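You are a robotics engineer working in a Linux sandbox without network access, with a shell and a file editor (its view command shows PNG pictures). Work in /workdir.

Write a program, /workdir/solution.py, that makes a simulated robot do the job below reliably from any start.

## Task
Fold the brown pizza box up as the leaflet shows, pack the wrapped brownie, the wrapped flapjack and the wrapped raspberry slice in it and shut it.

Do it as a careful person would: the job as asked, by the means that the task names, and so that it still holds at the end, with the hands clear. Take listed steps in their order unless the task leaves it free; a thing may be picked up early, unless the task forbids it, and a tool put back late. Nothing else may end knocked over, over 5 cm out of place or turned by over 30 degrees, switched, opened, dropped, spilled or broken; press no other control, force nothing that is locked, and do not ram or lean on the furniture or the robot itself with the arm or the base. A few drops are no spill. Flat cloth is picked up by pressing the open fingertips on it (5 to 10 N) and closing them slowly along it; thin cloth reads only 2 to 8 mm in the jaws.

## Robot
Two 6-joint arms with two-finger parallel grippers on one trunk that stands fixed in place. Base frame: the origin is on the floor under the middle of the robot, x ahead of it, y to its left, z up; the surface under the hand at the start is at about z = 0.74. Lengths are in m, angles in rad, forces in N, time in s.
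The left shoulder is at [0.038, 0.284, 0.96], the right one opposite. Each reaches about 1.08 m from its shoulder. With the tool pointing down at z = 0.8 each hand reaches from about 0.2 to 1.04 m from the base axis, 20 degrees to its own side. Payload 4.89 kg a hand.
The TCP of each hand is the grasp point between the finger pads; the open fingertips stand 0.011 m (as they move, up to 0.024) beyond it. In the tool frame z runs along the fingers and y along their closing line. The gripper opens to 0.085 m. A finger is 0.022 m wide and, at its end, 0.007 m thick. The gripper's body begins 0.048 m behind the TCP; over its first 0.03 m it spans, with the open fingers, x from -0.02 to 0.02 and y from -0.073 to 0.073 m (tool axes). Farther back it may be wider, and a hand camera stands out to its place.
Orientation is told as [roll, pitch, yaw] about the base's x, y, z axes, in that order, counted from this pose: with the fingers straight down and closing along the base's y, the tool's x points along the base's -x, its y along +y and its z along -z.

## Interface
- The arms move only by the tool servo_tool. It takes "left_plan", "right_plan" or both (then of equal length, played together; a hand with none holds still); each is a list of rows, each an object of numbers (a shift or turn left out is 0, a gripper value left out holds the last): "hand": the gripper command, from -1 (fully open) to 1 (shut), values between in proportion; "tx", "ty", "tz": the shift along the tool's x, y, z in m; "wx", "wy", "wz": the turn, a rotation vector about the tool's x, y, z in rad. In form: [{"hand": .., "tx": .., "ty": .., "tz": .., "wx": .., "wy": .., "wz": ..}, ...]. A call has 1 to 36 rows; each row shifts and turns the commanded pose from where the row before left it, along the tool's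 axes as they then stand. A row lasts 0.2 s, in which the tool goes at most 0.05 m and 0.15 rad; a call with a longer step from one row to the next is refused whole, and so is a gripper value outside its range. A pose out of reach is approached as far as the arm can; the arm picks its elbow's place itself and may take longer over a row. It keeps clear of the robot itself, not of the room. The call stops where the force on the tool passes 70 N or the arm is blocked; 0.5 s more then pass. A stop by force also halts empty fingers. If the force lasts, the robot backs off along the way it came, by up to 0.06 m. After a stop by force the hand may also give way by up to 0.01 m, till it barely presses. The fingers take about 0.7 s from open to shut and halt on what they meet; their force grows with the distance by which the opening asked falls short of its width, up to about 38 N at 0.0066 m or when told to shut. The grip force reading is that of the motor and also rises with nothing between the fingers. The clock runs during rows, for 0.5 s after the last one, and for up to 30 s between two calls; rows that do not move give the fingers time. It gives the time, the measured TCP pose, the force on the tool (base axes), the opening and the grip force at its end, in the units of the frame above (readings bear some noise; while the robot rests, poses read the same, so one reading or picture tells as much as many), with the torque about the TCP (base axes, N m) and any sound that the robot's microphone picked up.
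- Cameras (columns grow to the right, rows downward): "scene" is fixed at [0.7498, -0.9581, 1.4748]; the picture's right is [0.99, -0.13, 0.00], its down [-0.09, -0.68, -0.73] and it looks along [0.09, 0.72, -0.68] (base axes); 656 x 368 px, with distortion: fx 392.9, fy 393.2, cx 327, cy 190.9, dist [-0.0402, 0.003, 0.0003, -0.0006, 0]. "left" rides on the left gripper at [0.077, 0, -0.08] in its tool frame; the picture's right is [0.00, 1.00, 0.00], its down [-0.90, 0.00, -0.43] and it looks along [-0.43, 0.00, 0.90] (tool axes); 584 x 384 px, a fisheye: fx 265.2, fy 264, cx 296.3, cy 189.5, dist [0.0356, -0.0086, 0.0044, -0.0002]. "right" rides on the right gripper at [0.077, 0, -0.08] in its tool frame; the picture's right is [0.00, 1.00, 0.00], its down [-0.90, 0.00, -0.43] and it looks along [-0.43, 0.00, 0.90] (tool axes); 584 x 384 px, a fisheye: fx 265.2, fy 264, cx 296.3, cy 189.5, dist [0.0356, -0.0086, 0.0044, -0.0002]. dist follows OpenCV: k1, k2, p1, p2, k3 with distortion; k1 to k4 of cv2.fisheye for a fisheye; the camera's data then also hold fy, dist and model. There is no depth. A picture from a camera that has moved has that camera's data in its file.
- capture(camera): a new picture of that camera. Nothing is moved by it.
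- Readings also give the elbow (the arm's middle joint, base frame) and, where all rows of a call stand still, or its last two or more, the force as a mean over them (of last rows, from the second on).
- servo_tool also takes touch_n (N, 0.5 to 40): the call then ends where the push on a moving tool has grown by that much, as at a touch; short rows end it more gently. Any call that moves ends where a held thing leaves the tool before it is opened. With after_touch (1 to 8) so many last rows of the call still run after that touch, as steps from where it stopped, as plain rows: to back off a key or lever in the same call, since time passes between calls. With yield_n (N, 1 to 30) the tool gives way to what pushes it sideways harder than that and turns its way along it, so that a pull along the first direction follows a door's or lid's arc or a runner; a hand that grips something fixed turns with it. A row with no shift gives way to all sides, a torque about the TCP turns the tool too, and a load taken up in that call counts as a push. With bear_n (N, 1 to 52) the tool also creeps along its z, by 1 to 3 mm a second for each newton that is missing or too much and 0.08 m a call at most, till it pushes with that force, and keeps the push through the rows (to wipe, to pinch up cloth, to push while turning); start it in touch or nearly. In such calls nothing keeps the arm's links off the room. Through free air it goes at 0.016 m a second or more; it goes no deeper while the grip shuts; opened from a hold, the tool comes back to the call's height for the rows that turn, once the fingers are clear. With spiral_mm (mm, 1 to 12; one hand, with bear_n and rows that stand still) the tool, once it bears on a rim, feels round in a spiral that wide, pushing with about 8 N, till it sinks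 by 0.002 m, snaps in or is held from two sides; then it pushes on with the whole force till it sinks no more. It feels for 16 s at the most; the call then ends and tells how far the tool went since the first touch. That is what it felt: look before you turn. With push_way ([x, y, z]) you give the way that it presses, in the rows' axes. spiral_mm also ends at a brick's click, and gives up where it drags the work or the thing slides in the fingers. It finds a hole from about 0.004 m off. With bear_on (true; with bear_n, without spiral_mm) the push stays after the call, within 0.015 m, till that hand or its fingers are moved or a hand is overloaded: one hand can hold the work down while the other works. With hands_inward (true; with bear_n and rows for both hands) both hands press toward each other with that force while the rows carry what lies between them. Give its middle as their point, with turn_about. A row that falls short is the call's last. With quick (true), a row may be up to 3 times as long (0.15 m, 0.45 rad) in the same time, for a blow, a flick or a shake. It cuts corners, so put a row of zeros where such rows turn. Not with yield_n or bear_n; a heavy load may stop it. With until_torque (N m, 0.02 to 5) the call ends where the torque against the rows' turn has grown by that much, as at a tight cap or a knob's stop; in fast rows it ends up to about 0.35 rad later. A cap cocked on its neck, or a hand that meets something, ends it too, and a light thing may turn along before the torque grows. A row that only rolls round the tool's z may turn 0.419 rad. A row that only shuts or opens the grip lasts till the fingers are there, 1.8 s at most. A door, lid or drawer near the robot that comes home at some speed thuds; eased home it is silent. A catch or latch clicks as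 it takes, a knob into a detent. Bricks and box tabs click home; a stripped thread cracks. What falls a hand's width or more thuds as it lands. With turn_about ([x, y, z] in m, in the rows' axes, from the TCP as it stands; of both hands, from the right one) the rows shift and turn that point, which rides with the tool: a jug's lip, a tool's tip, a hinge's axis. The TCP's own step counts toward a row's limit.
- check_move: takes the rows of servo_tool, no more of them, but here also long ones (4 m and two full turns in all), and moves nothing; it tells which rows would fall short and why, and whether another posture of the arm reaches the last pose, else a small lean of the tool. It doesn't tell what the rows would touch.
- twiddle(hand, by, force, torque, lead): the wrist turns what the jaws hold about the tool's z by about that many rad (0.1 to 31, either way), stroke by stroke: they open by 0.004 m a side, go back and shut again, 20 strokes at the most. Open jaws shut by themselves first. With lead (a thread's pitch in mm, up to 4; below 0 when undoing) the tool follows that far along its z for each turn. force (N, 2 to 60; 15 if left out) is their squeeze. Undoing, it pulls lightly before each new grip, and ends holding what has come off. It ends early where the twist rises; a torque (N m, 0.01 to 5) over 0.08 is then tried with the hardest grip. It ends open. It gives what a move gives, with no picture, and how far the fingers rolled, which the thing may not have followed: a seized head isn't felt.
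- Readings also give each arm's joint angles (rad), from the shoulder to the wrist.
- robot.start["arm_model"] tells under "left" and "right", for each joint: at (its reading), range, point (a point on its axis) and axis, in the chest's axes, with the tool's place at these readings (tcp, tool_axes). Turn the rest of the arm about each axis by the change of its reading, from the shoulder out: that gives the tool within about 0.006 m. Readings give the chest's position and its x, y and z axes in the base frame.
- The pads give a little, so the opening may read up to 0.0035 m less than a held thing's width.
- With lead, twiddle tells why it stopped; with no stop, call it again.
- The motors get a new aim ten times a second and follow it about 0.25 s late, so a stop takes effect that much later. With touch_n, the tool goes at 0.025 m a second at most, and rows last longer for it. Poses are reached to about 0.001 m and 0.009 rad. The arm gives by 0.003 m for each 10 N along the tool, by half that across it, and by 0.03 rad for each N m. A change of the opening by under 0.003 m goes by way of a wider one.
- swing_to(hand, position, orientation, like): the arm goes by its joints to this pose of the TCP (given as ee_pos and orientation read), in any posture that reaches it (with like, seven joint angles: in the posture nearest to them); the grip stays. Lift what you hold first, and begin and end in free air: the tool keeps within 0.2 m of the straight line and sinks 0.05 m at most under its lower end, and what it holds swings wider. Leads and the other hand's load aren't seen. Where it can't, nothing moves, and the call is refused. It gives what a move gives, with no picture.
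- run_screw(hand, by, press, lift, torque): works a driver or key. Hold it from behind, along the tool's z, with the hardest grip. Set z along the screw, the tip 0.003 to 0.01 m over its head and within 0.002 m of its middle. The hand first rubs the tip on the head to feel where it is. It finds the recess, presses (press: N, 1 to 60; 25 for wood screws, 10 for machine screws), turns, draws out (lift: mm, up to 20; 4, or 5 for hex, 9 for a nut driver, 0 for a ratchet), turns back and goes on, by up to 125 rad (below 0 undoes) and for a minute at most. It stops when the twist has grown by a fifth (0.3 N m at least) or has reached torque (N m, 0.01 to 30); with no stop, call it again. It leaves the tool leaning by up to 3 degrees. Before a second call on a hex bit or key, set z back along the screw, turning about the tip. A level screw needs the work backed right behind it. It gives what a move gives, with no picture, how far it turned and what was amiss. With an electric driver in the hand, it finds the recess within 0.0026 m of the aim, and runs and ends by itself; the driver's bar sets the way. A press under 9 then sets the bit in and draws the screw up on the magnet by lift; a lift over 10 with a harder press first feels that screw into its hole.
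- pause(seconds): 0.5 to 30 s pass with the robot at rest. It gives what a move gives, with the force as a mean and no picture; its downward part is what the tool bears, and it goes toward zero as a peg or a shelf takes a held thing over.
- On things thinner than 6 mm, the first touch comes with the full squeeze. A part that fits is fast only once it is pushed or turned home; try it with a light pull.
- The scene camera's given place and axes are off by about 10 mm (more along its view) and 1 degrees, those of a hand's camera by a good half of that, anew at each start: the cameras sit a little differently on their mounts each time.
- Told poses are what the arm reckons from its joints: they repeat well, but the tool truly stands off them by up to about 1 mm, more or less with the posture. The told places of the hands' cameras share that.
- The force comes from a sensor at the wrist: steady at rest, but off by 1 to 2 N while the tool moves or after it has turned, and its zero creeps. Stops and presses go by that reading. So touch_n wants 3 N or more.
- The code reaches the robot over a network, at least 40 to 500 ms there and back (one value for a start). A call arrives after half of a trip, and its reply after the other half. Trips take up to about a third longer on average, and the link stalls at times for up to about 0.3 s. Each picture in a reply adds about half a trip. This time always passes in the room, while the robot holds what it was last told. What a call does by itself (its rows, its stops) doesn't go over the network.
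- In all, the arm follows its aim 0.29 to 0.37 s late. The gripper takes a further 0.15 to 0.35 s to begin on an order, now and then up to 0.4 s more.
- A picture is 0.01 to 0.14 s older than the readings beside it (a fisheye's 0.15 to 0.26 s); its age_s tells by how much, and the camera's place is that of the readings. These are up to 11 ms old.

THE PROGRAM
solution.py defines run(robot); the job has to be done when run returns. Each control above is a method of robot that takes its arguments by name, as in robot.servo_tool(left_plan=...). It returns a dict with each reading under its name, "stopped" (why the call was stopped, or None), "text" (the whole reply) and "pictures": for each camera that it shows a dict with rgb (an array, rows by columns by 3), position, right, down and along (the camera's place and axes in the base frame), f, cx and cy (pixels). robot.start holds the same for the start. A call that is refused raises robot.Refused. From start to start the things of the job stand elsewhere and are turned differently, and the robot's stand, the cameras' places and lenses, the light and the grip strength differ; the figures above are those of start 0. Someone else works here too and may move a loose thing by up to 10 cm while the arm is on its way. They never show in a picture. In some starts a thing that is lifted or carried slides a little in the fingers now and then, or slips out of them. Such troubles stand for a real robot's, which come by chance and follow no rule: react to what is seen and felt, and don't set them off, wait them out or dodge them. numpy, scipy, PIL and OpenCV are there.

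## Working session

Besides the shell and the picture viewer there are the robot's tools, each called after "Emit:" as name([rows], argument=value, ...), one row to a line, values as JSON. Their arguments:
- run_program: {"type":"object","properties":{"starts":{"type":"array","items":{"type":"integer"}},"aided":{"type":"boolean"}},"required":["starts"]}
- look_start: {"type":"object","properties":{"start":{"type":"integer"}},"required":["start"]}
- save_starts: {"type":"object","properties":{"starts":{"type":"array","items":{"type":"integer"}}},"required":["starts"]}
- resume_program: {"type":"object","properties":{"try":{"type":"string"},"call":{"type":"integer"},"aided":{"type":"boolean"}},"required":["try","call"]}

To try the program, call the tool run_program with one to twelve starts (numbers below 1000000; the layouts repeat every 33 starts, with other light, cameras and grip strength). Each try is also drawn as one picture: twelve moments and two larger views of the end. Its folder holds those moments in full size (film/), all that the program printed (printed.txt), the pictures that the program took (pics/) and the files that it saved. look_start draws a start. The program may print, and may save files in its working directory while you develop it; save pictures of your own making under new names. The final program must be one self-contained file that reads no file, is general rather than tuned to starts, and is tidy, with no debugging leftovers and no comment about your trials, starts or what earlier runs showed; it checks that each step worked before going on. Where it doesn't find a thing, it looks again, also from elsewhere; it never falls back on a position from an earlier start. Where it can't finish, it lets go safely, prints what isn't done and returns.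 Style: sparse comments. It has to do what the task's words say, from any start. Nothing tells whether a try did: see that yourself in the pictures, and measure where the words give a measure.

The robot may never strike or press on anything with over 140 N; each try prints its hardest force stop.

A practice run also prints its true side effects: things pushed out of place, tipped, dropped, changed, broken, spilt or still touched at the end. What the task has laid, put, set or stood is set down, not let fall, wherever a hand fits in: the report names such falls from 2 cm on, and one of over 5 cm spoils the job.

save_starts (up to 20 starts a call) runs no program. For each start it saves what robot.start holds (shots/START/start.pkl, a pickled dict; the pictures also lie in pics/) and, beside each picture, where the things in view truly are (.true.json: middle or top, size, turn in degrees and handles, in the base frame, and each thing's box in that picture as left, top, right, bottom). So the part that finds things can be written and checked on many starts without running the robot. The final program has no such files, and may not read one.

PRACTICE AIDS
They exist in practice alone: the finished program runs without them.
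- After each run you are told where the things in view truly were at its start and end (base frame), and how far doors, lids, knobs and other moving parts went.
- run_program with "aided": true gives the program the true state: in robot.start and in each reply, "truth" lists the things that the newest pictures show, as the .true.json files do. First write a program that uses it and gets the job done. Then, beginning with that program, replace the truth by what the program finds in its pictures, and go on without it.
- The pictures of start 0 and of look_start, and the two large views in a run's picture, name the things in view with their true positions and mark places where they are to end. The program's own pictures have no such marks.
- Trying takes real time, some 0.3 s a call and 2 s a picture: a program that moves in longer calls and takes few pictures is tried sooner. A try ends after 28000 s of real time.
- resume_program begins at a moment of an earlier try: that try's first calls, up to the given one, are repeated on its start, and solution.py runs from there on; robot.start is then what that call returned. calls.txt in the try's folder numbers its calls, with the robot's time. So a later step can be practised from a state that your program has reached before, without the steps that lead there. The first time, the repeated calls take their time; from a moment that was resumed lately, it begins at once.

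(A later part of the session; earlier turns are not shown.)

```bash
cd /workdir && cat mk.sh && wc -l dev/*.py && cat dev/core.py
```

```text
#!/bin/bash
# mk.sh final | mk.sh dev [LAST] [RUN STEP]
cd /workdir/dev; P="core.py model.py sight.py scene.py handle.py fold.py main.py"
if [ "$1" = final ]; then cat $P > ../solution.py; else
 { cat $P; echo; echo "LAST = ${2:-99}"; if [ -n "$3" ]; then echo "RESUME = ('$3', $4)"; grep "== step $4 " ../runs/$3/log.txt >&2; else echo "RESUME = None"; fi; cat aid.py; } > ../solution.py; fi
python3 -m py_compile ../solution.py && wc -l ../solution.py
   94 dev/aid.py
  230 dev/core.py
  270 dev/fold.py
  271 dev/handle.py
   68 dev/main.py
  130 dev/model.py
  145 dev/scene.py
  224 dev/sight.py
 1432 total
"""Folds the pizza box, packs the three bars in it and shuts it."""
import cv2
import numpy as np
from scipy.optimize import least_squares
from scipy.spatial import cKDTree
from scipy.spatial.transform import Rotation

MM = 1e-3
UP = np.array([0.0, 0.0, 1.0])
HANDS = ("left", "right")
OUTWARD = {"left": 1, "right": -1}
DOWN = np.diag([-1.0, 1.0, -1.0])
SHIFT, TURN = ("tx", "ty", "tz"), ("wx", "wy", "wz")
OPEN = 85.2


class Trouble(Exception):
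    """A step that could not be done."""


def spin(vector):
    return Rotation.from_rotvec(vector).as_matrix()


def unit(degrees):
    a = np.radians(degrees)
    return np.array([np.cos(a), np.sin(a)])


def direction(vector):
    return float(np.degrees(np.arctan2(vector[1], vector[0])))


def wrap(degrees, period=360.0):
    return (degrees + period / 2) % period - period / 2


def attitude(camera, lean=(0.0, 0.0)):
    """Tool axes: fingers down, the camera toward that bearing, the top leaning so many degrees to x and y."""
    tilt = spin(np.radians([-lean[1], lean[0], 0.0]))
    return tilt @ spin(UP * np.radians(camera - 180.0)) @ DOWN


def bearings(axes):
    """The inverse of attitude."""
    top = -axes[:, 2]
    level = np.hypot(top[0], top[1])
    lean = np.degrees(np.arctan2(level, top[2])) * top[:2] / max(level, 1e-9)
    side = spin(np.radians([lean[1], -lean[0], 0.0])) @ axes[:, 0]
    return direction(side) % 360.0, lean


def finger_reach(gap):
    """How far the fingertips stand beyond the TCP at an opening, in mm."""
    return float(np.interp(gap, [0, 8, 21, 32, 43, 54, 64, 75, OPEN],
                           [24.1, 24.6, 24.3, 23.6, 22.4, 20.5, 18.2, 15.0, 11.1]))


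def grip_command(gap):
    return float(np.interp(gap, [0, 7.7, 21.3, 43.2, 64.4, OPEN], [1, 0.8, 0.5, 0, -0.5, -1]))


class Frame:
    """A place and heading on the table; its points are in mm."""

    def __init__(self, x, y, heading, z):
        self.origin, self.heading = np.array([x, y, z], float), float(heading)
        self.axes = spin(UP * np.radians(heading))

    def world(self, point):
        return self.origin + MM * np.asarray(point, float) @ self.axes.T

    def local(self, point):
        return (np.asarray(point) - self.origin) @ self.axes / MM

    def shifted(self, dx, dy, dz=0.0):
        x, y, z = self.world([dx, dy, dz])
        return Frame(x, y, self.heading, z)

    def toward(self, other, share):
        x, y, z = self.origin + share * (other.origin - self.origin)
        return Frame(x, y, self.heading + share * (other.heading - self.heading), z)

    def apart(self, other):
        return np.linalg.norm((other.origin - self.origin)[:2]) / MM

    def pose(self, point, camera, lean=(0.0, 0.0), gap=0.0, pad=(0.0, 0.0)):
        """The hand with its fingertips' middle at the point, or with the tip of the pad that lies toward `pad`."""
        axes = self.axes @ attitude(camera, lean)
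        side = np.sign(np.round((self.axes @ [*pad, 0.0]) @ axes[:, 1], 6))
        return self.world(point) - MM * axes @ [0.0, side * gap / 2, finger_reach(gap)], axes, gap


class Arms:
    """Turns poses into servo rows and keeps track of the commanded poses."""

    def __init__(self, robot):
        self.robot, self.reply = robot, robot.start
        self.aim = {hand: self.pose(hand) for hand in HANDS}
        self.gap = {hand: OPEN for hand in HANDS}
        self.bearing, self.clicks = set(), 0

    def pose(self, hand):
        turn = Rotation.from_euler("xyz", self.reply[hand + "_orientation"]).as_matrix()
        return np.array(self.reply[hand + "_ee_pos"]), turn @ DOWN

    def tip(self, hand):
        place, axes = self.pose(hand)
        return place + MM * finger_reach(self.width(hand)) * axes[:, 2]

    def take(self, reply):
        self.reply = reply
        self.clicks += sum(line.count("click") for line in reply["text"].splitlines() if line.startswith("heard"))

    def force(self, hand):
        return np.array(self.reply[hand + "_ft_force"])

    def width(self, hand):
        return self.reply[hand + "_grip_width"] / MM

    def rows(self, hand, way, step, turn):
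        place, axes = self.aim[hand]
        rows = []
        for goal, goal_axes, gap in way:
            twist = Rotation.from_matrix(axes.T @ goal_axes).as_rotvec()
            count = int(np.ceil(max(np.linalg.norm(goal - place) / step, np.linalg.norm(twist) / turn, 1e-6)))
            for _ in range(count):
                row = dict(zip(SHIFT + TURN, map(float, [*(axes.T @ (goal - place) / count), *(twist / count)])))
                if gap is not None and gap != self.gap[hand]:
                    row["hand"], self.gap[hand] = grip_command(gap), gap
                rows.append(row)
                axes = axes @ spin(twist / count)
            place = goal
        return rows

    def send(self, hand, rows, **options):
        self.take(self.robot.servo_tool(**{hand + "_plan": rows}, **options))
        self.bearing.discard(hand)
        place, axes = self.aim[hand]
        for row in rows:
            place = place + axes @ [row.get(key, 0.0) for key in SHIFT]
            axes = axes @ spin([row.get(key, 0.0) for key in TURN])
        self.aim[hand] = self.pose(hand) if self.reply["stopped"] else (place, axes)
        return not self.reply["stopped"]

    def follow(self, hand, way, step=0.045, turn=0.14, **options):
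        """Go through the poses; False if a call was stopped."""
        rows = self.rows(hand, way, step, turn)
        return all(self.send(hand, rows[i:i + 36], **options) for i in range(0, len(rows), 36))

    def together(self, ways):
        """The hands through their poses at once, a row for each."""
        self.take(self.robot.servo_tool(**{hand + "_plan": self.rows(hand, way, 1, 1) for hand, way in ways.items()}))
        for hand in ways:
            self.aim[hand] = self.pose(hand)
            self.bearing.add(hand)

    def shift(self, hand, by, gap=None, **options):
        place, axes = self.aim[hand]
        return self.follow(hand, [(place + np.asarray(by), axes, gap)], **options)

    def settle(self, hand):
        """In free air: take the pose as read for the commanded one."""
        self.send(hand, [{}, {}])
        self.aim[hand] = self.pose(hand)

    def grip(self, hand, gap):
        self.gap[hand] = gap
        self.send(hand, [{"hand": grip_command(gap)}, {}, {}])

    def wait(self, seconds):
        self.take(self.robot.pause(seconds=seconds))

    def lower(self, hand, pose, newtons=8, step=0.005):
        """Gently down to the pose; gives by how many mm a touch stopped the hand short of it."""
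        self.follow(hand, [pose], step=step, touch_n=newtons)
        return (self.pose(hand)[0][2] - pose[0][2]) / MM

    def bear(self, hand, newtons, way=None, **options):
        """Press down, and keep pressing along the way, or with none while the other hand works."""
        down = (self.aim[hand][1].T @ -UP).tolist()
        if way:
            self.follow(hand, way, bear_n=newtons, push_way=down, **options)
        else:
            self.send(hand, [{}] * 6, bear_n=newtons, bear_on=True, push_way=down)
        self.aim[hand] = self.pose(hand)
        self.bearing.add(hand)

    def relief(self):
        """A step back toward the robot if the last call was at the end of the arm's reach."""
        return np.array([-0.025 * ("out of reach" in self.reply["text"]), 0.0, 0.0])

    def rise(self, hand, height):
        """Straight up till the TCP is at least that high."""
        bore = hand in self.bearing
        climb = height - self.aim[hand][0][2]
        if climb > 0.002 and not self.shift(hand, UP * climb):
            self.shift(hand, UP * (height - self.aim[hand][0][2]) + self.relief())
        if bore:
            self.settle(hand)

    def travel(self, hand, pose, height):
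        """Up to that height, across without winding up the wrist, and down to the pose."""
        goal, goal_axes, gap = pose
        if hand in self.bearing:
            self.rise(hand, height)
        back = np.zeros(3)
        for _ in range(3):
            place, axes = self.aim[hand]
            start = np.array([*place[:2], max(place[2], height)]) + back
            end = np.array([*goal[:2], max(goal[2], height)])
            (camera, lean), (goal_camera, goal_lean) = bearings(axes), bearings(goal_axes)
            swing = np.hypot(goal_camera - camera, np.linalg.norm(goal_lean - lean))
            count = int(np.ceil(max(np.linalg.norm(end - start) / 0.044, swing / 7.5, 1)))
            way = [(start, axes, None)]
            for u in np.linspace(0, 1, count + 1)[1:]:
                way.append((start + u * (end - start),
                            attitude(camera + u * (goal_camera - camera), lean + u * (goal_lean - lean)), gap))
            if self.follow(hand, way + [pose]):
                miss = np.linalg.norm(self.pose(hand)[0] - goal)
                if 0.0008 < miss < 0.006:
                    self.aim[hand] = self.pose(hand)[0], self.aim[hand][1]
                    self.follow(hand, [pose])
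                if np.linalg.norm(self.pose(hand)[0] - goal) < 0.002:
                    return
            elif np.linalg.norm(self.force(hand)) > 15:
                break
            back = self.relief()
            self.settle(hand)
        raise Trouble(f"the {hand} hand did not get to {np.round(goal, 3)}")
```

```bash
cd /workdir && cat dev/model.py dev/scene.py
```

```text
# The blank in mm, from the middle of its floor: y runs to the front wall, z up from the table.
CARD = 3.0
SIDE_X, END_Y, EAR_Y, WALL, INNER_Y, FRONT_EDGE = 91.5, 96.5, 93.2, 51.1, 154.2, 203.6
LID_BACK, LID_FRONT, WING_X, WING, FLAP = 147.6, 330.6, 87.0, 43.7, 44.7
BAR = np.array([112.0, 40.0, 22.0])
SLOTS = {"brownie": 45.0, "flapjack": -7.0, "raspberry slice": -59.0}
# The least and the most brightness, warmth and redness, as logs relative to the table.
WRAPPERS = {"brownie": ((-3.0, 0.08, 0.02), (-0.3, 1.8, 0.32)),
            "flapjack": ((-1.4, 0.6, -1.1), (0.6, 1.9, -0.26)),
            "raspberry slice": ((-1.2, 0.1, 0.27), (0.6, 1.0, 1.0)),
            "label": ((-0.6, -0.2, -0.1), (0.9, 0.24, 0.1))}


def strip(y0, half0, y1, half1):
    return [(-half0, y0), (half0, y0), (half1, y1), (-half1, y1)]


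def layout():
    """Each panel's parent, the way it extends from its hinge, and its outline, which begins on the hinge."""
    panels = {
        "floor": (None, (0, 1), strip(-END_Y, SIDE_X, END_Y, SIDE_X)),
        "front": ("floor", (0, 1), strip(END_Y, SIDE_X, END_Y + WALL, SIDE_X)),
        "top": ("front", (0, 1), strip(END_Y + WALL, 89.4, INNER_Y, 89.4)),
        "inner": ("top", (0, 1), strip(INNER_Y, 89.4, FRONT_EDGE, 86.3)),
        "back": ("floor", (0, -1), strip(-END_Y, SIDE_X, -LID_BACK, SIDE_X)),
        "lid": ("back", (0, -1), strip(-LID_BACK, 88.5, -LID_FRONT, 88.5)),
        "flap": ("lid", (0, -1), strip(-LID_FRONT, 83.2, -LID_FRONT - FLAP, 71))}
    side = [(SIDE_X, -EAR_Y), (143.1, -EAR_Y), (143.1, EAR_Y), (SIDE_X, EAR_Y)]
    ear = [(93.9, EAR_Y), (141.2, EAR_Y), (141.2, 133), (131, 153.2), (93.9, 153.2)]
    tab = [(33, FRONT_EDGE), (67, FRONT_EDGE), (66, FRONT_EDGE + 3), (34, FRONT_EDGE + 3)]
    wing = [(WING_X, -152.5), (109, -164.5), (WING_X + WING, -200), (WING_X + WING, -309.5), (WING_X, -326)]
    for sx in (-1, 1):
        panels["side", sx] = "floor", (sx, 0), np.multiply(side, (sx, 1))
        panels["tab", sx] = "inner", (0, 1), np.multiply(tab, (sx, 1))
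        panels["wing", sx] = "lid", (sx, 0), np.multiply(wing, (sx, 1))
        for sy in (-1, 1):
            panels["ear", sx, sy] = ("side", sx), (0, sy), np.multiply(ear, (sx, sy))
    return {name: (parent, np.array(out, float), np.array(outline, float))
            for name, (parent, out, outline) in panels.items()}


PANELS = layout()


def grid(low, high, step, z=0.0):
    x, y = np.meshgrid(np.arange(low[0], high[0], step), np.arange(low[1], high[1], step))
    return np.stack([x, y, np.full(x.shape, z, float)], -1)


def patch(low, high, step=6.0):
    """Points all over a rectangle, its rim included."""
    x, y = (np.linspace(a, b, int((b - a) / step) + 2) for a, b in zip(low, high))
    return np.array([(a, b, 0.0) for a in x for b in y])


def folded(name, flat, angles, face=0.0):
    """Where points of a panel lie with the hinges at these angles; face -1 is the outer one, 1 the inner."""
    points = np.column_stack([flat, np.full(len(flat), face * CARD / 2)])
    while name != "floor":
        parent, out, outline = PANELS[name]
        hinge = np.array([*outline[0], 0.0])
        points = hinge + (points - hinge) @ spin(np.radians(angles.get(name, 0.0)) * np.cross([*out, 0.0], UP)).T
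        name = parent
    return points + UP * CARD / 2


def card_points(angles):
    """Points all over the box."""
    parts = []
    for name, (_, _, outline) in PANELS.items():
        flat = patch(outline.min(0), outline.max(0))[:, :2]
        inside = [cv2.pointPolygonTest(np.float32(outline), tuple(point), True) > -1 for point in flat]
        parts.append(folded(name, flat[inside], angles))
    return np.vstack(parts)


def cast(eye, points):
    """Where the lines of sight through the points meet the table."""
    return eye[:2] + (points[:, :2] - eye[:2]) * (eye[2] / np.maximum(eye[2] - points[:, 2:], eye[2] / 4))


def shadow(eye, name, angles):
    return np.vstack([cast(eye, folded(name, PANELS[name][2], angles, face)) for face in (-1, 1)])


def cover(eye, angles, corner, step, shape):
    """A map of the table that the box hides from the eye."""
    hidden = np.zeros(shape, np.uint8)
    for name in PANELS:
        corners = np.int32((shadow(eye, name, angles) - corner) / step * 16)
        cv2.fillConvexPoly(hidden, cv2.convexHull(corners), 1, shift=4)
    return hidden


def rim(name, step):
    """Points round a panel's outline, and the outline's way at each."""
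    outline, flat, way = PANELS[name][2], [], []
    for a, b in zip(outline, np.roll(outline, -1, 0)):
        length = np.linalg.norm(b - a)
        for s in np.arange(4, length - 3, step):
            flat.append(a + (b - a) * s / length)
            way.append((b - a) / length)
    return np.array(flat), np.array(way)


def silhouette(eye, angles, doubts):
    """The box's outline from the eye: points, their tangents, casts on the table, normals there and doubts."""
    parts = []
    for name in PANELS:
        flat, way = rim(name, 7)
        middle = folded(name, flat, angles)
        tangent, half = folded(name, flat + way, angles) - middle, folded(name, flat, angles, 1) - middle
        shade = cast(eye, middle)
        normal = (cast(eye, middle + tangent) - shade) @ [[0, 1], [-1, 0]]
        normal /= np.linalg.norm(normal, axis=1, keepdims=True) + 1e-9
        normal *= np.sign(np.sum(normal * (shade - shadow(eye, name, angles).mean(0)), 1, keepdims=True))
        points = middle + half * np.sign(np.sum(normal * (cast(eye, middle + half) - shade), 1, keepdims=True))
        doubt = np.where(middle[:, 2] < 0.7 * eye[2], 0.0, np.inf)
        for hinge, by in doubts.items():
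            moved = folded(name, flat, {**angles, hinge: angles.get(hinge, 0.0) + by})
            doubt = np.hypot(doubt, np.sum(normal * (cast(eye, moved) - shade), 1))
        parts.append((points, tangent, cast(eye, points), normal, doubt))
    points, tangent, shade, normal, doubt = map(np.concatenate, zip(*parts))
    hidden, free = cover(eye, angles, -700, 1.0, (1400, 1400)), doubt < 8
    for off in (2.5, 7):
        column, row = np.clip(np.int32(shade + off * normal + 700.5), 0, 1399).T
        free &= hidden[row, column] == 0
    return points[free], tangent[free], shade[free], normal[free], doubt[free]


# Where a hand overlooks the table from: x, y, height, and its lean.
OVERVIEWS = {"left": [(0.70, 0.18, 0.29, (-8, 0)), (0.88, 0.10, 0.26, (-22, 7)), (0.72, -0.02, 0.25, (-5, 15))],
             "right": [(0.70, -0.28, 0.29, (-4, 0)), (0.82, -0.25, 0.26, (-15, -5)), (0.66, -0.42, 0.29, (0, -10))]}


class Scene:
    """Keeps track of the table, the box and the bars through the hands' cameras."""

    def __init__(self, robot):
        self.robot, self.arms = robot, Arms(robot)
        self.cameras = {hand: Camera() for hand in HANDS}
        self.table = Table()
        self.box, self.angles, self.doubts = None, {}, {}
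        self.bars, self.packed, self.held = {}, [], None

    def air(self, mm=130):
        return self.table.height + mm * MM

    def expect(self, hinge, angle, doubt):
        self.angles[hinge], self.doubts[hinge] = angle, doubt

    def look(self, *hands):
        self.arms.wait(0.5)
        pictures = [self.robot.capture(camera=hand)["pictures"][hand] for hand in hands]
        return [View(picture, self.cameras[hand], self.table) for hand, picture in zip(hands, pictures)]

    def go(self, hand, x, y, height, lean=(0, 0), camera=180):
        pose = np.array([x, y, self.table.height + height]), attitude(camera, lean), OPEN
        self.arms.travel(hand, pose, self.air(170))

    def park(self, hand):
        self.go(hand, 0.62, 0.40 * OUTWARD[hand], 0.26)

    def inmost(self):
        """The hands, that one first which is farther from its own side."""
        return sorted(HANDS, key=lambda hand: OUTWARD[hand] * self.arms.aim[hand][0][1])

    def part(self):
        for hand in self.inmost():
            self.park(hand)

    def overlook(self, hand, index):
        self.go(hand, *OVERVIEWS[hand][index])
        return self.look(hand)[0]

    def watch(self, hand, y=None):
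        """Stand by over that hand's end of the tray, with the box in sight."""
        side = OUTWARD[hand]
        pose = self.box.pose((0, 165 * side if y is None else y, 190), 180 - 90 * side, gap=OPEN)
        self.arms.travel(hand, pose, self.air(150))

    def match(self, views, guess, reach=0.0, turn=45):
        if reach:
            guess = search_box(views, guess, self.angles, self.doubts, reach, turn)
        box, share, spread = fit_box(views, guess, self.angles, self.doubts)
        return box if share > 0.55 and spread < 2 else None

    def check(self, slack=12):
        """Brings the box's pose up to date from where the hands are; it must not have moved by more than the slack."""
        views, was = self.look(*HANDS), self.box
        box = self.match(views, was) or self.match(views, was, 0.13)
        if box is None:
            raise Trouble("the box is not in sight")
        self.box = box
        if was.apart(box) + 2 * abs(wrap(box.heading - was.heading)) > slack:
            raise Trouble("the box has moved")
        return dict(zip(HANDS, views))

    def measure(self, view, hinge, low, high):
        """Takes a hinge's angle from the pictures."""
        self.angles[hinge] = hinge_angle(view, self.box, self.angles, hinge, np.arange(low, high + 1, 3))
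        return self.angles[hinge]

    def spot(self, view, names, near=None):
        """Notes the bars that the view shows, on all the table or near a place; gives their names."""
        whole = (self.table.near, -0.3), (1.15, self.table.end)
        area, seen = whole if near is None else (near[:2] - 0.12, near[:2] + 0.12), set()
        for name in names:
            score, bar = search_bar(view, name, *area)
            if score > (0.6 if near is None else 0.5):
                self.bars[name] = fit_bar(view, name, bar)
                seen.add(name)
        return seen

    def find_bars(self, names):
        missing = set(names)
        for hand, index in (("left", 0), ("left", 1), ("right", 0), ("left", 2), ("right", 1)):
            if hand == "right":
                self.park("left")
            elif index == 2:
                self.park("right")
            missing -= self.spot(self.overlook(hand, index), missing)
            if not missing:
                return
        raise Trouble("not found: the " + " and the ".join(sorted(missing)))

    def find_box(self):
        for index in range(3):
            views = [self.overlook(hand, index) for hand in self.inmost()]
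            for reach, turn in ((0.0, 0), (0.25, 45), (0.25, 180)):
                box = self.match(views, self.box, reach, turn)
                if box:
                    self.box = box
                    return
        raise Trouble("the box was not found")

    def feel_table(self):
        spot = Frame(*self.box.origin[:2], 0, self.table.height)
        self.arms.travel("right", spot.pose((0, 0, 20), 180), self.air())
        self.arms.lower("right", spot.pose((0, 0, -12), 180), 5, 0.002)
        height = self.arms.tip("right")[2] - (CARD - 0.6) * MM
        self.arms.rise("right", self.air())
        self.arms.settle("right")
        if abs(height - self.table.height) > 0.01:
            raise Trouble("the blank is not where it was seen")
        self.table.height = self.box.origin[2] = height

    def survey(self):
        """Finds the table and the flat blank, and learns from its outline how the cameras sit."""
        cameras, views = list(self.cameras.values()), []
        for index in range(3):
            views += [self.overlook(hand, index) for hand in ("right", "left")]
            self.table.near, self.table.end = table_edges(views[1])
            guess = search_box(views, Frame(0.8, -0.15, 0, self.table.height), {}, {}, 0.3, 180)
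            self.box, share, _ = fit_box(views, guess, {}, {}, (20, 10, 5), cameras)
            if share > 0.5:
                break
        else:
            raise Trouble("the blank was not found")
        self.feel_table()
        x, y, _ = self.box.world((0, -85, 0))
        self.park("left")
        for camera, height, dy in ((90, 0.16, 0.05), (180, 0.22, 0.0), (270, 0.19, -0.03)):
            self.go("right", x - 0.01, y + dy, height, camera=camera)
            views += self.look("right")
        self.park("right")
        for camera, height, lean in ((180, 0.19, 10), (90, 0.21, 0), (20, 0.16, 10)):
            self.go("left", x - 0.02, max(y + 0.24, -0.06), height, (0, lean), camera)
            views += self.look("left")
        self.box = fit_box(views, self.box, {}, {}, (10, 5, 2.5, 2.5), cameras)[0]
        if min(fit_box([view], self.box, {}, {}, (3,))[1] for view in (views[0], views[-2])) < 0.5:
            raise Trouble("the blank has moved")
        self.table.near, self.table.end = table_edges(views[1])
```

```bash
cd /workdir && cat dev/handle.py
```

```text
SHOULDER = np.array([0.06, 0.42])
REACH = 0.885
BAR_POINTS = patch(-BAR[:2] / 2, BAR[:2] / 2)
GRIP_HEIGHT = 10.0
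# Card creeps under dragging fingers, so they go this much farther.
CREEP = 1.13


def stretch(point):
    """How far out the left arm has to reach."""
    return np.linalg.norm(np.asarray(point)[..., :2] - SHOULDER, axis=-1)


def clearance(tree, points):
    """The least distance in mm from each set of points to those in the tree."""
    return np.minimum(tree.query(points[..., :2], distance_upper_bound=0.06)[0], 0.06).min(-1) / MM


class Handling:
    """Moves the bars with the left hand and slides the box with both."""

    def __init__(self, scene):
        self.scene, self.arms = scene, scene.arms
        self.swept = []

    def obstacles(self, name, poses=(), above=-1.0):
        """The other bars, and what is over that height of the box as it stands and at these poses."""
        scene = self.scene
        card = card_points(scene.angles)
        parts = [bar.world(BAR_POINTS) for other, bar in scene.bars.items() if other != name]
        parts += [pose.world(card[card[:, 2] > above]) for pose in [scene.box, *poses]]
        return cKDTree(np.vstack(parts + [np.zeros(3)])[:, :2])

    def carry_height(self):
        return 70.0 if self.scene.angles else 38.0

    def best_grasp(self, name):
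        """Where along the bar, and how far open, the fingers have most room; None if they have none."""
        bar, tree, best = self.scene.bars[name], self.obstacles(name, above=6), (1.5, None)
        for along in (0, -14, 14, -28, 28):
            for gap in (64, 56, 50):
                finger = patch((along - 11, gap / 2), (along + 11, gap / 2 + 9), 4)
                room = clearance(tree, bar.world(np.vstack([finger, finger * [1, -1, 1]])))
                score = min(room, (gap - BAR[1]) / 2) - 0.1 * abs(along)
                if score > best[0] and stretch(bar.world((along, 0, 0))) < REACH:
                    best = score, (along, gap)
        return best[1]

    def draw(self, name):
        """Press on a bar and slide it to where it can be gripped."""
        scene, arms = self.scene, self.arms
        bar, tree = scene.bars[name], self.obstacles(name)
        points, best = bar.world(BAR_POINTS), (-np.inf, None)
        for bearing in range(0, 360, 10):
            steps = np.outer(np.arange(0.01, 0.36, 0.01), [*unit(bearing), 0])
            moved = points + steps[:, None]
            room = np.minimum(clearance(tree, moved), scene.table.inset(moved).min(-1))
            tight = np.cumsum(np.maximum(10 - room, 0))
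            beyond = np.maximum(stretch(bar.origin + steps) - REACH + 0.03, 0) / MM
            score = np.minimum(room, 25) - 0.5 * tight - beyond - 0.06 * np.linalg.norm(steps, axis=1) / MM
            if score.max() > best[0]:
                best = score.max(), steps[score.argmax()]
        spots = bar.world([(-30, 0, BAR[2]), (0, 0, BAR[2]), (30, 0, BAR[2])])
        spot = spots[np.argmin(stretch(spots) if stretch(bar.origin) > 1.0 else [1, 0, 1])]
        lean = np.interp(stretch(spot), [0.87, 0.97, 1.0, 1.03, 1.05], [0, 20, 30, 40, 46])
        inward = direction(SHOULDER - spot[:2]) % 360
        corner = 11 * np.array([*-unit(inward) * unit(lean)[0] * min(lean / 10, 1), unit(lean)[1]])
        pose = lambda z: Frame(*spot[:2], 0, spot[2]).pose(corner + UP * z, inward, lean * unit(inward))
        arms.travel("left", pose(45 if scene.angles else 25), scene.air(110))
        if abs(arms.lower("left", pose(-10), 6) - 10) < 8:
            place, axes = arms.aim["left"]
            arms.bear("left", 10, [(place, axes, None)] * 3 + [(place + best[1], axes, None)], step=0.01)
        arms.rise("left", scene.air(110))
        arms.settle("left")
        scene.go("left", *(bar.origin + best[1])[:2] - [0.03, 0], 0.2, (-12, 0))
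        if not scene.spot(scene.look("left")[0], [name]):
            scene.find_bars([name])

    def pick(self, name):
        scene, arms = self.scene, self.arms
        for _ in range(8):
            bar, grasp = scene.bars[name], self.best_grasp(name)
            if grasp is None:
                self.draw(name)
                continue
            turn = 180 + wrap(bar.heading, 180) - bar.heading
            arms.travel("left", bar.pose((grasp[0], 0, 85), turn, gap=grasp[1]), scene.air(110))
            view = scene.look("left")[0]
            if not scene.spot(view, [name], bar.origin):
                scene.find_bars([name])
                continue
            scene.spot(view, set(scene.bars) - {name, *scene.packed}, bar.origin)
            grasp = self.best_grasp(name)
            if grasp is None or bar.apart(scene.bars[name]) > 20:
                continue
            bar, (along, gap) = scene.bars[name], grasp
            turn = bearings(arms.aim["left"][1])[0] - bar.heading
            turn = 180 * round(turn / 180)
            base = CARD if self.in_tray(bar) else 0.0
            arms.travel("left", bar.pose((along, 0, 62 if scene.angles else 34), turn, gap=gap), scene.air(50))
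            if arms.lower("left", (*bar.pose((along, 0, base + GRIP_HEIGHT), turn, gap=BAR[1])[:2], gap)) < 4:
                arms.grip("left", 33)
                if arms.width("left") < 35:
                    arms.grip("left", 15)
                if 18 < arms.width("left") < 46:
                    scene.held = name, along * round(np.cos(np.radians(turn - 180))), arms.width("left")
                    return
                arms.grip("left", gap)
            arms.rise("left", scene.air(110))
            arms.settle("left")
        raise Trouble(f"the {name} could not be picked up")

    def in_tray(self, bar):
        return "top" in self.scene.angles and bool(np.all(np.abs(self.scene.box.local(bar.origin)[:2]) < SIDE_X))

    def hand_over(self, place, height):
        """The hand's pose that has the held bar's bottom so high over that place."""
        _, along, width = self.scene.held
        return *place.pose((along, 0, GRIP_HEIGHT + height), 180, gap=width)[:2], None

    def carry(self, place):
        name, _, width = self.scene.held
        pose = self.hand_over(place, self.carry_height())
        self.arms.travel("left", pose, pose[0][2])
        if self.arms.width("left") < width - 3:
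            self.scene.held = None
            raise Trouble(f"the {name} slipped out of the fingers")

    def set_down(self, place, gap):
        """Lower the held bar till it stands, and let go."""
        scene, arms = self.scene, self.arms
        name, _, width = scene.held
        short = arms.lower("left", self.hand_over(place, -4), 6) - 4
        if arms.width("left") < width - 3:
            scene.held = None
            raise Trouble(f"the {name} slipped out of the fingers")
        if short > 16:
            arms.rise("left", self.hand_over(place, self.carry_height())[0][2])
            raise Trouble(f"something is in the way of the {name}")
        arms.grip("left", gap)
        scene.held, scene.bars[name] = None, place
        arms.rise("left", scene.air(110))
        arms.settle("left")

    def put_aside(self):
        """Set the held bar down on a free spot of the table."""
        table, name = self.scene.table, self.scene.held[0]
        tree, best = self.obstacles(name, self.swept), (-np.inf, None)
        spots = grid((table.near + 0.03, 0.0), (0.96, table.end - 0.02), 0.01, table.height).reshape(-1, 3)
        spots = spots[stretch(spots) < REACH - 0.02]
        way = np.linalg.norm((spots - self.arms.pose("left")[0])[:, :2], axis=1) / MM
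        for heading in (0, -45, 45, -90):
            points = spots[:, None] + Frame(0, 0, heading, 0).world(patch(-BAR[:2] / 2, BAR[:2] / 2, 12))
            room = np.minimum(np.minimum(clearance(tree, points) - 10, table.inset(points).min(-1)), 25)
            score = room - 0.01 * way + 0.02 * (spots[:, 1] - spots[:, 0]) / MM
            if score.max() > best[0]:
                best = score.max(), Frame(*spots[score.argmax(), :2], heading, table.height)
        self.carry(best[1])
        self.set_down(best[1], 56)

    def legs(self, goal):
        """The box's poses on its way there; a big turn swings the lid over the robot's side, where there is room."""
        box, near = self.scene.box, self.scene.table.near
        goal = Frame(*goal.origin[:2], box.heading + 270 - (box.heading - 90) % 360, goal.origin[2])
        if abs(goal.heading - box.heading) < 60:
            return [box, goal]
        pivot = Frame(near + 0.12, np.interp(near, [0.58, 0.68], [-0.19, -0.1]), box.heading, goal.origin[2])
        pivot = pivot if pivot.apart(box) > 35 else box
        return [box, *([] if pivot is box else [pivot]), Frame(*pivot.origin[:2], goal.heading, goal.origin[2]), goal]

    def clear(self, legs):
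        """Move the bars out of the way of the box and of the fingers round it; tells whether any was."""
        scene, card, moved = self.scene, card_points(self.scene.angles), False
        self.swept = [a.toward(b, u) for a, b in zip(legs, legs[1:])
                      for u in np.linspace(0, 1, 2 + int(a.apart(b) / 25 + abs(a.heading - b.heading) / 8))]
        trees = [cKDTree(pose.world(card)[:, :2]) for pose in self.swept]
        loose = [name for name, bar in scene.bars.items() if not self.in_tray(bar)]
        for name in sorted(loose, key=lambda name: stretch(scene.bars[name].origin)):
            room = [clearance(tree, scene.bars[name].world(BAR_POINTS)) for tree in trees]
            if room[-1] < 22 or min(room) < min(10, room[0] - 1):
                scene.park("right")
                self.pick(name)
                self.put_aside()
                moved = True
        return moved

    def presses(self, path):
        """Where the hands can press on flat card all along the path: both far apart, or else one of them."""
        scene, tree, tracks = self.scene, self.obstacles(None, above=8), []
        for name, (_, _, outline) in PANELS.items():
            spot = folded(name, [outline.mean(0)], scene.angles)[0]
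            track = np.array([pose.world(spot) for pose in path])
            if (np.ptp(outline, axis=0).min() > 30 and spot[2] < CARD and scene.table.inset(track).min() > 10
                    and clearance(tree, track[:1]) > 28):
                tracks.append((spot, track))
        left, right = ([(spot, track) for spot, track in tracks if stretch(track * [1, side, 1]).max() < 0.92]
                       for side in (1, -1))
        options = [(min((a - b)[:, 1].min() / MM, 240) - 0.02 * np.linalg.norm([p, q]), {"right": q, "left": p})
                   for p, a in left for q, b in right if (a - b)[:, 1].min() > 0.11]
        options += [(-np.linalg.norm(spot), {hand: spot}) for hand, ones in zip(HANDS, (left, right)) for spot, _ in ones]
        if not options:
            raise Trouble("no flat card can be reached")
        return max(options, key=lambda option: option[0])[1]

    def stage(self, goal):
        """As much of the way as both hands can take the box in one go, and where they press for it."""
        box, turn = self.scene.box, abs(goal.heading - self.scene.box.heading)
        for share in np.array([1.0, 0.6, 0.3, 1.0]) * 50 / max(turn, 50):
            spots = self.presses([box.toward(goal, u) for u in np.linspace(0, CREEP * share, 7)])
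            if len(spots) > 1:
                break
        return box.toward(goal, share), spots

    def slide(self, goal):
        """Press on the card with the shut fingers and take it toward that pose."""
        scene, arms = self.scene, self.arms
        goal, spots = self.stage(goal)

        def tips(hand, box, z):
            spot, side = Frame(*box.world(spots[hand])[:2], 0, box.origin[2]), OUTWARD[hand]
            return spot.pose((0, 0, z), 180 - 90 * side, (0, 15 * side))

        scene.part()
        for hand in spots:
            arms.travel(hand, tips(hand, scene.box, 75), scene.air(110))
        scene.check(20)
        start, low = scene.box, {}
        goal.heading = start.heading + wrap(goal.heading - start.heading)
        for hand in spots:
            arms.follow(hand, [tips(hand, start, 25)])
            low[hand] = arms.lower(hand, tips(hand, start, 0), 5) - 5
            if low[hand] > 5:
                raise Trouble("something is in the way on the box")
        path = [start.toward(goal, CREEP * u) for u in [0, 0, 0, *np.linspace(0, 1, 28), 1, 1]]
        arms.together({hand: [*(tips(hand, box, low[hand]) for box in path), tips(hand, path[-1], 20)] for hand in spots})
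        for hand in spots:
            arms.rise(hand, scene.air(110))
        scene.box = Frame(*goal.origin[:2], wrap((goal if len(spots) > 1 else start).heading), goal.origin[2])

    def arrange(self, y):
        """Bring the box square before the robot, at that y, with room round it."""
        scene = self.scene
        goal = Frame(np.clip(scene.table.near + 0.078, 0.735, 0.755), y, 0, scene.table.height)
        for _ in range(12):
            placed = scene.box.apart(goal) < 22 and scene.box.origin[0] < 0.772 and abs(scene.box.heading) < 4.5
            legs = [scene.box] * 2 if placed else self.legs(goal)
            if not self.clear(legs):
                if placed:
                    return
                self.slide(legs[1])
            scene.find_box()
        raise Trouble("the box could not be moved into place")

    def pack(self, name):
        scene = self.scene
        scene.watch("right", -200)
        self.pick(name)
        slot = lambda: scene.box.shifted(0, SLOTS[name], CARD)
        self.carry(slot())
        scene.check(30)
        self.carry(slot())
        self.set_down(slot(), 47)
        self.arms.travel("left", scene.box.pose((0, SLOTS[name], 130), 180, gap=OPEN), scene.air(110))
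        if not scene.spot(scene.look("left")[0], [name], scene.box.origin):
            raise Trouble(f"the {name} is not seen in the tray")
        x, y, _ = np.abs(slot().local(scene.bars[name].world(BAR_POINTS))).max(0) - BAR / 2
        if x > 22 or y > 9:
            raise Trouble(f"the {name} lies askew")
        scene.packed.append(name)
```

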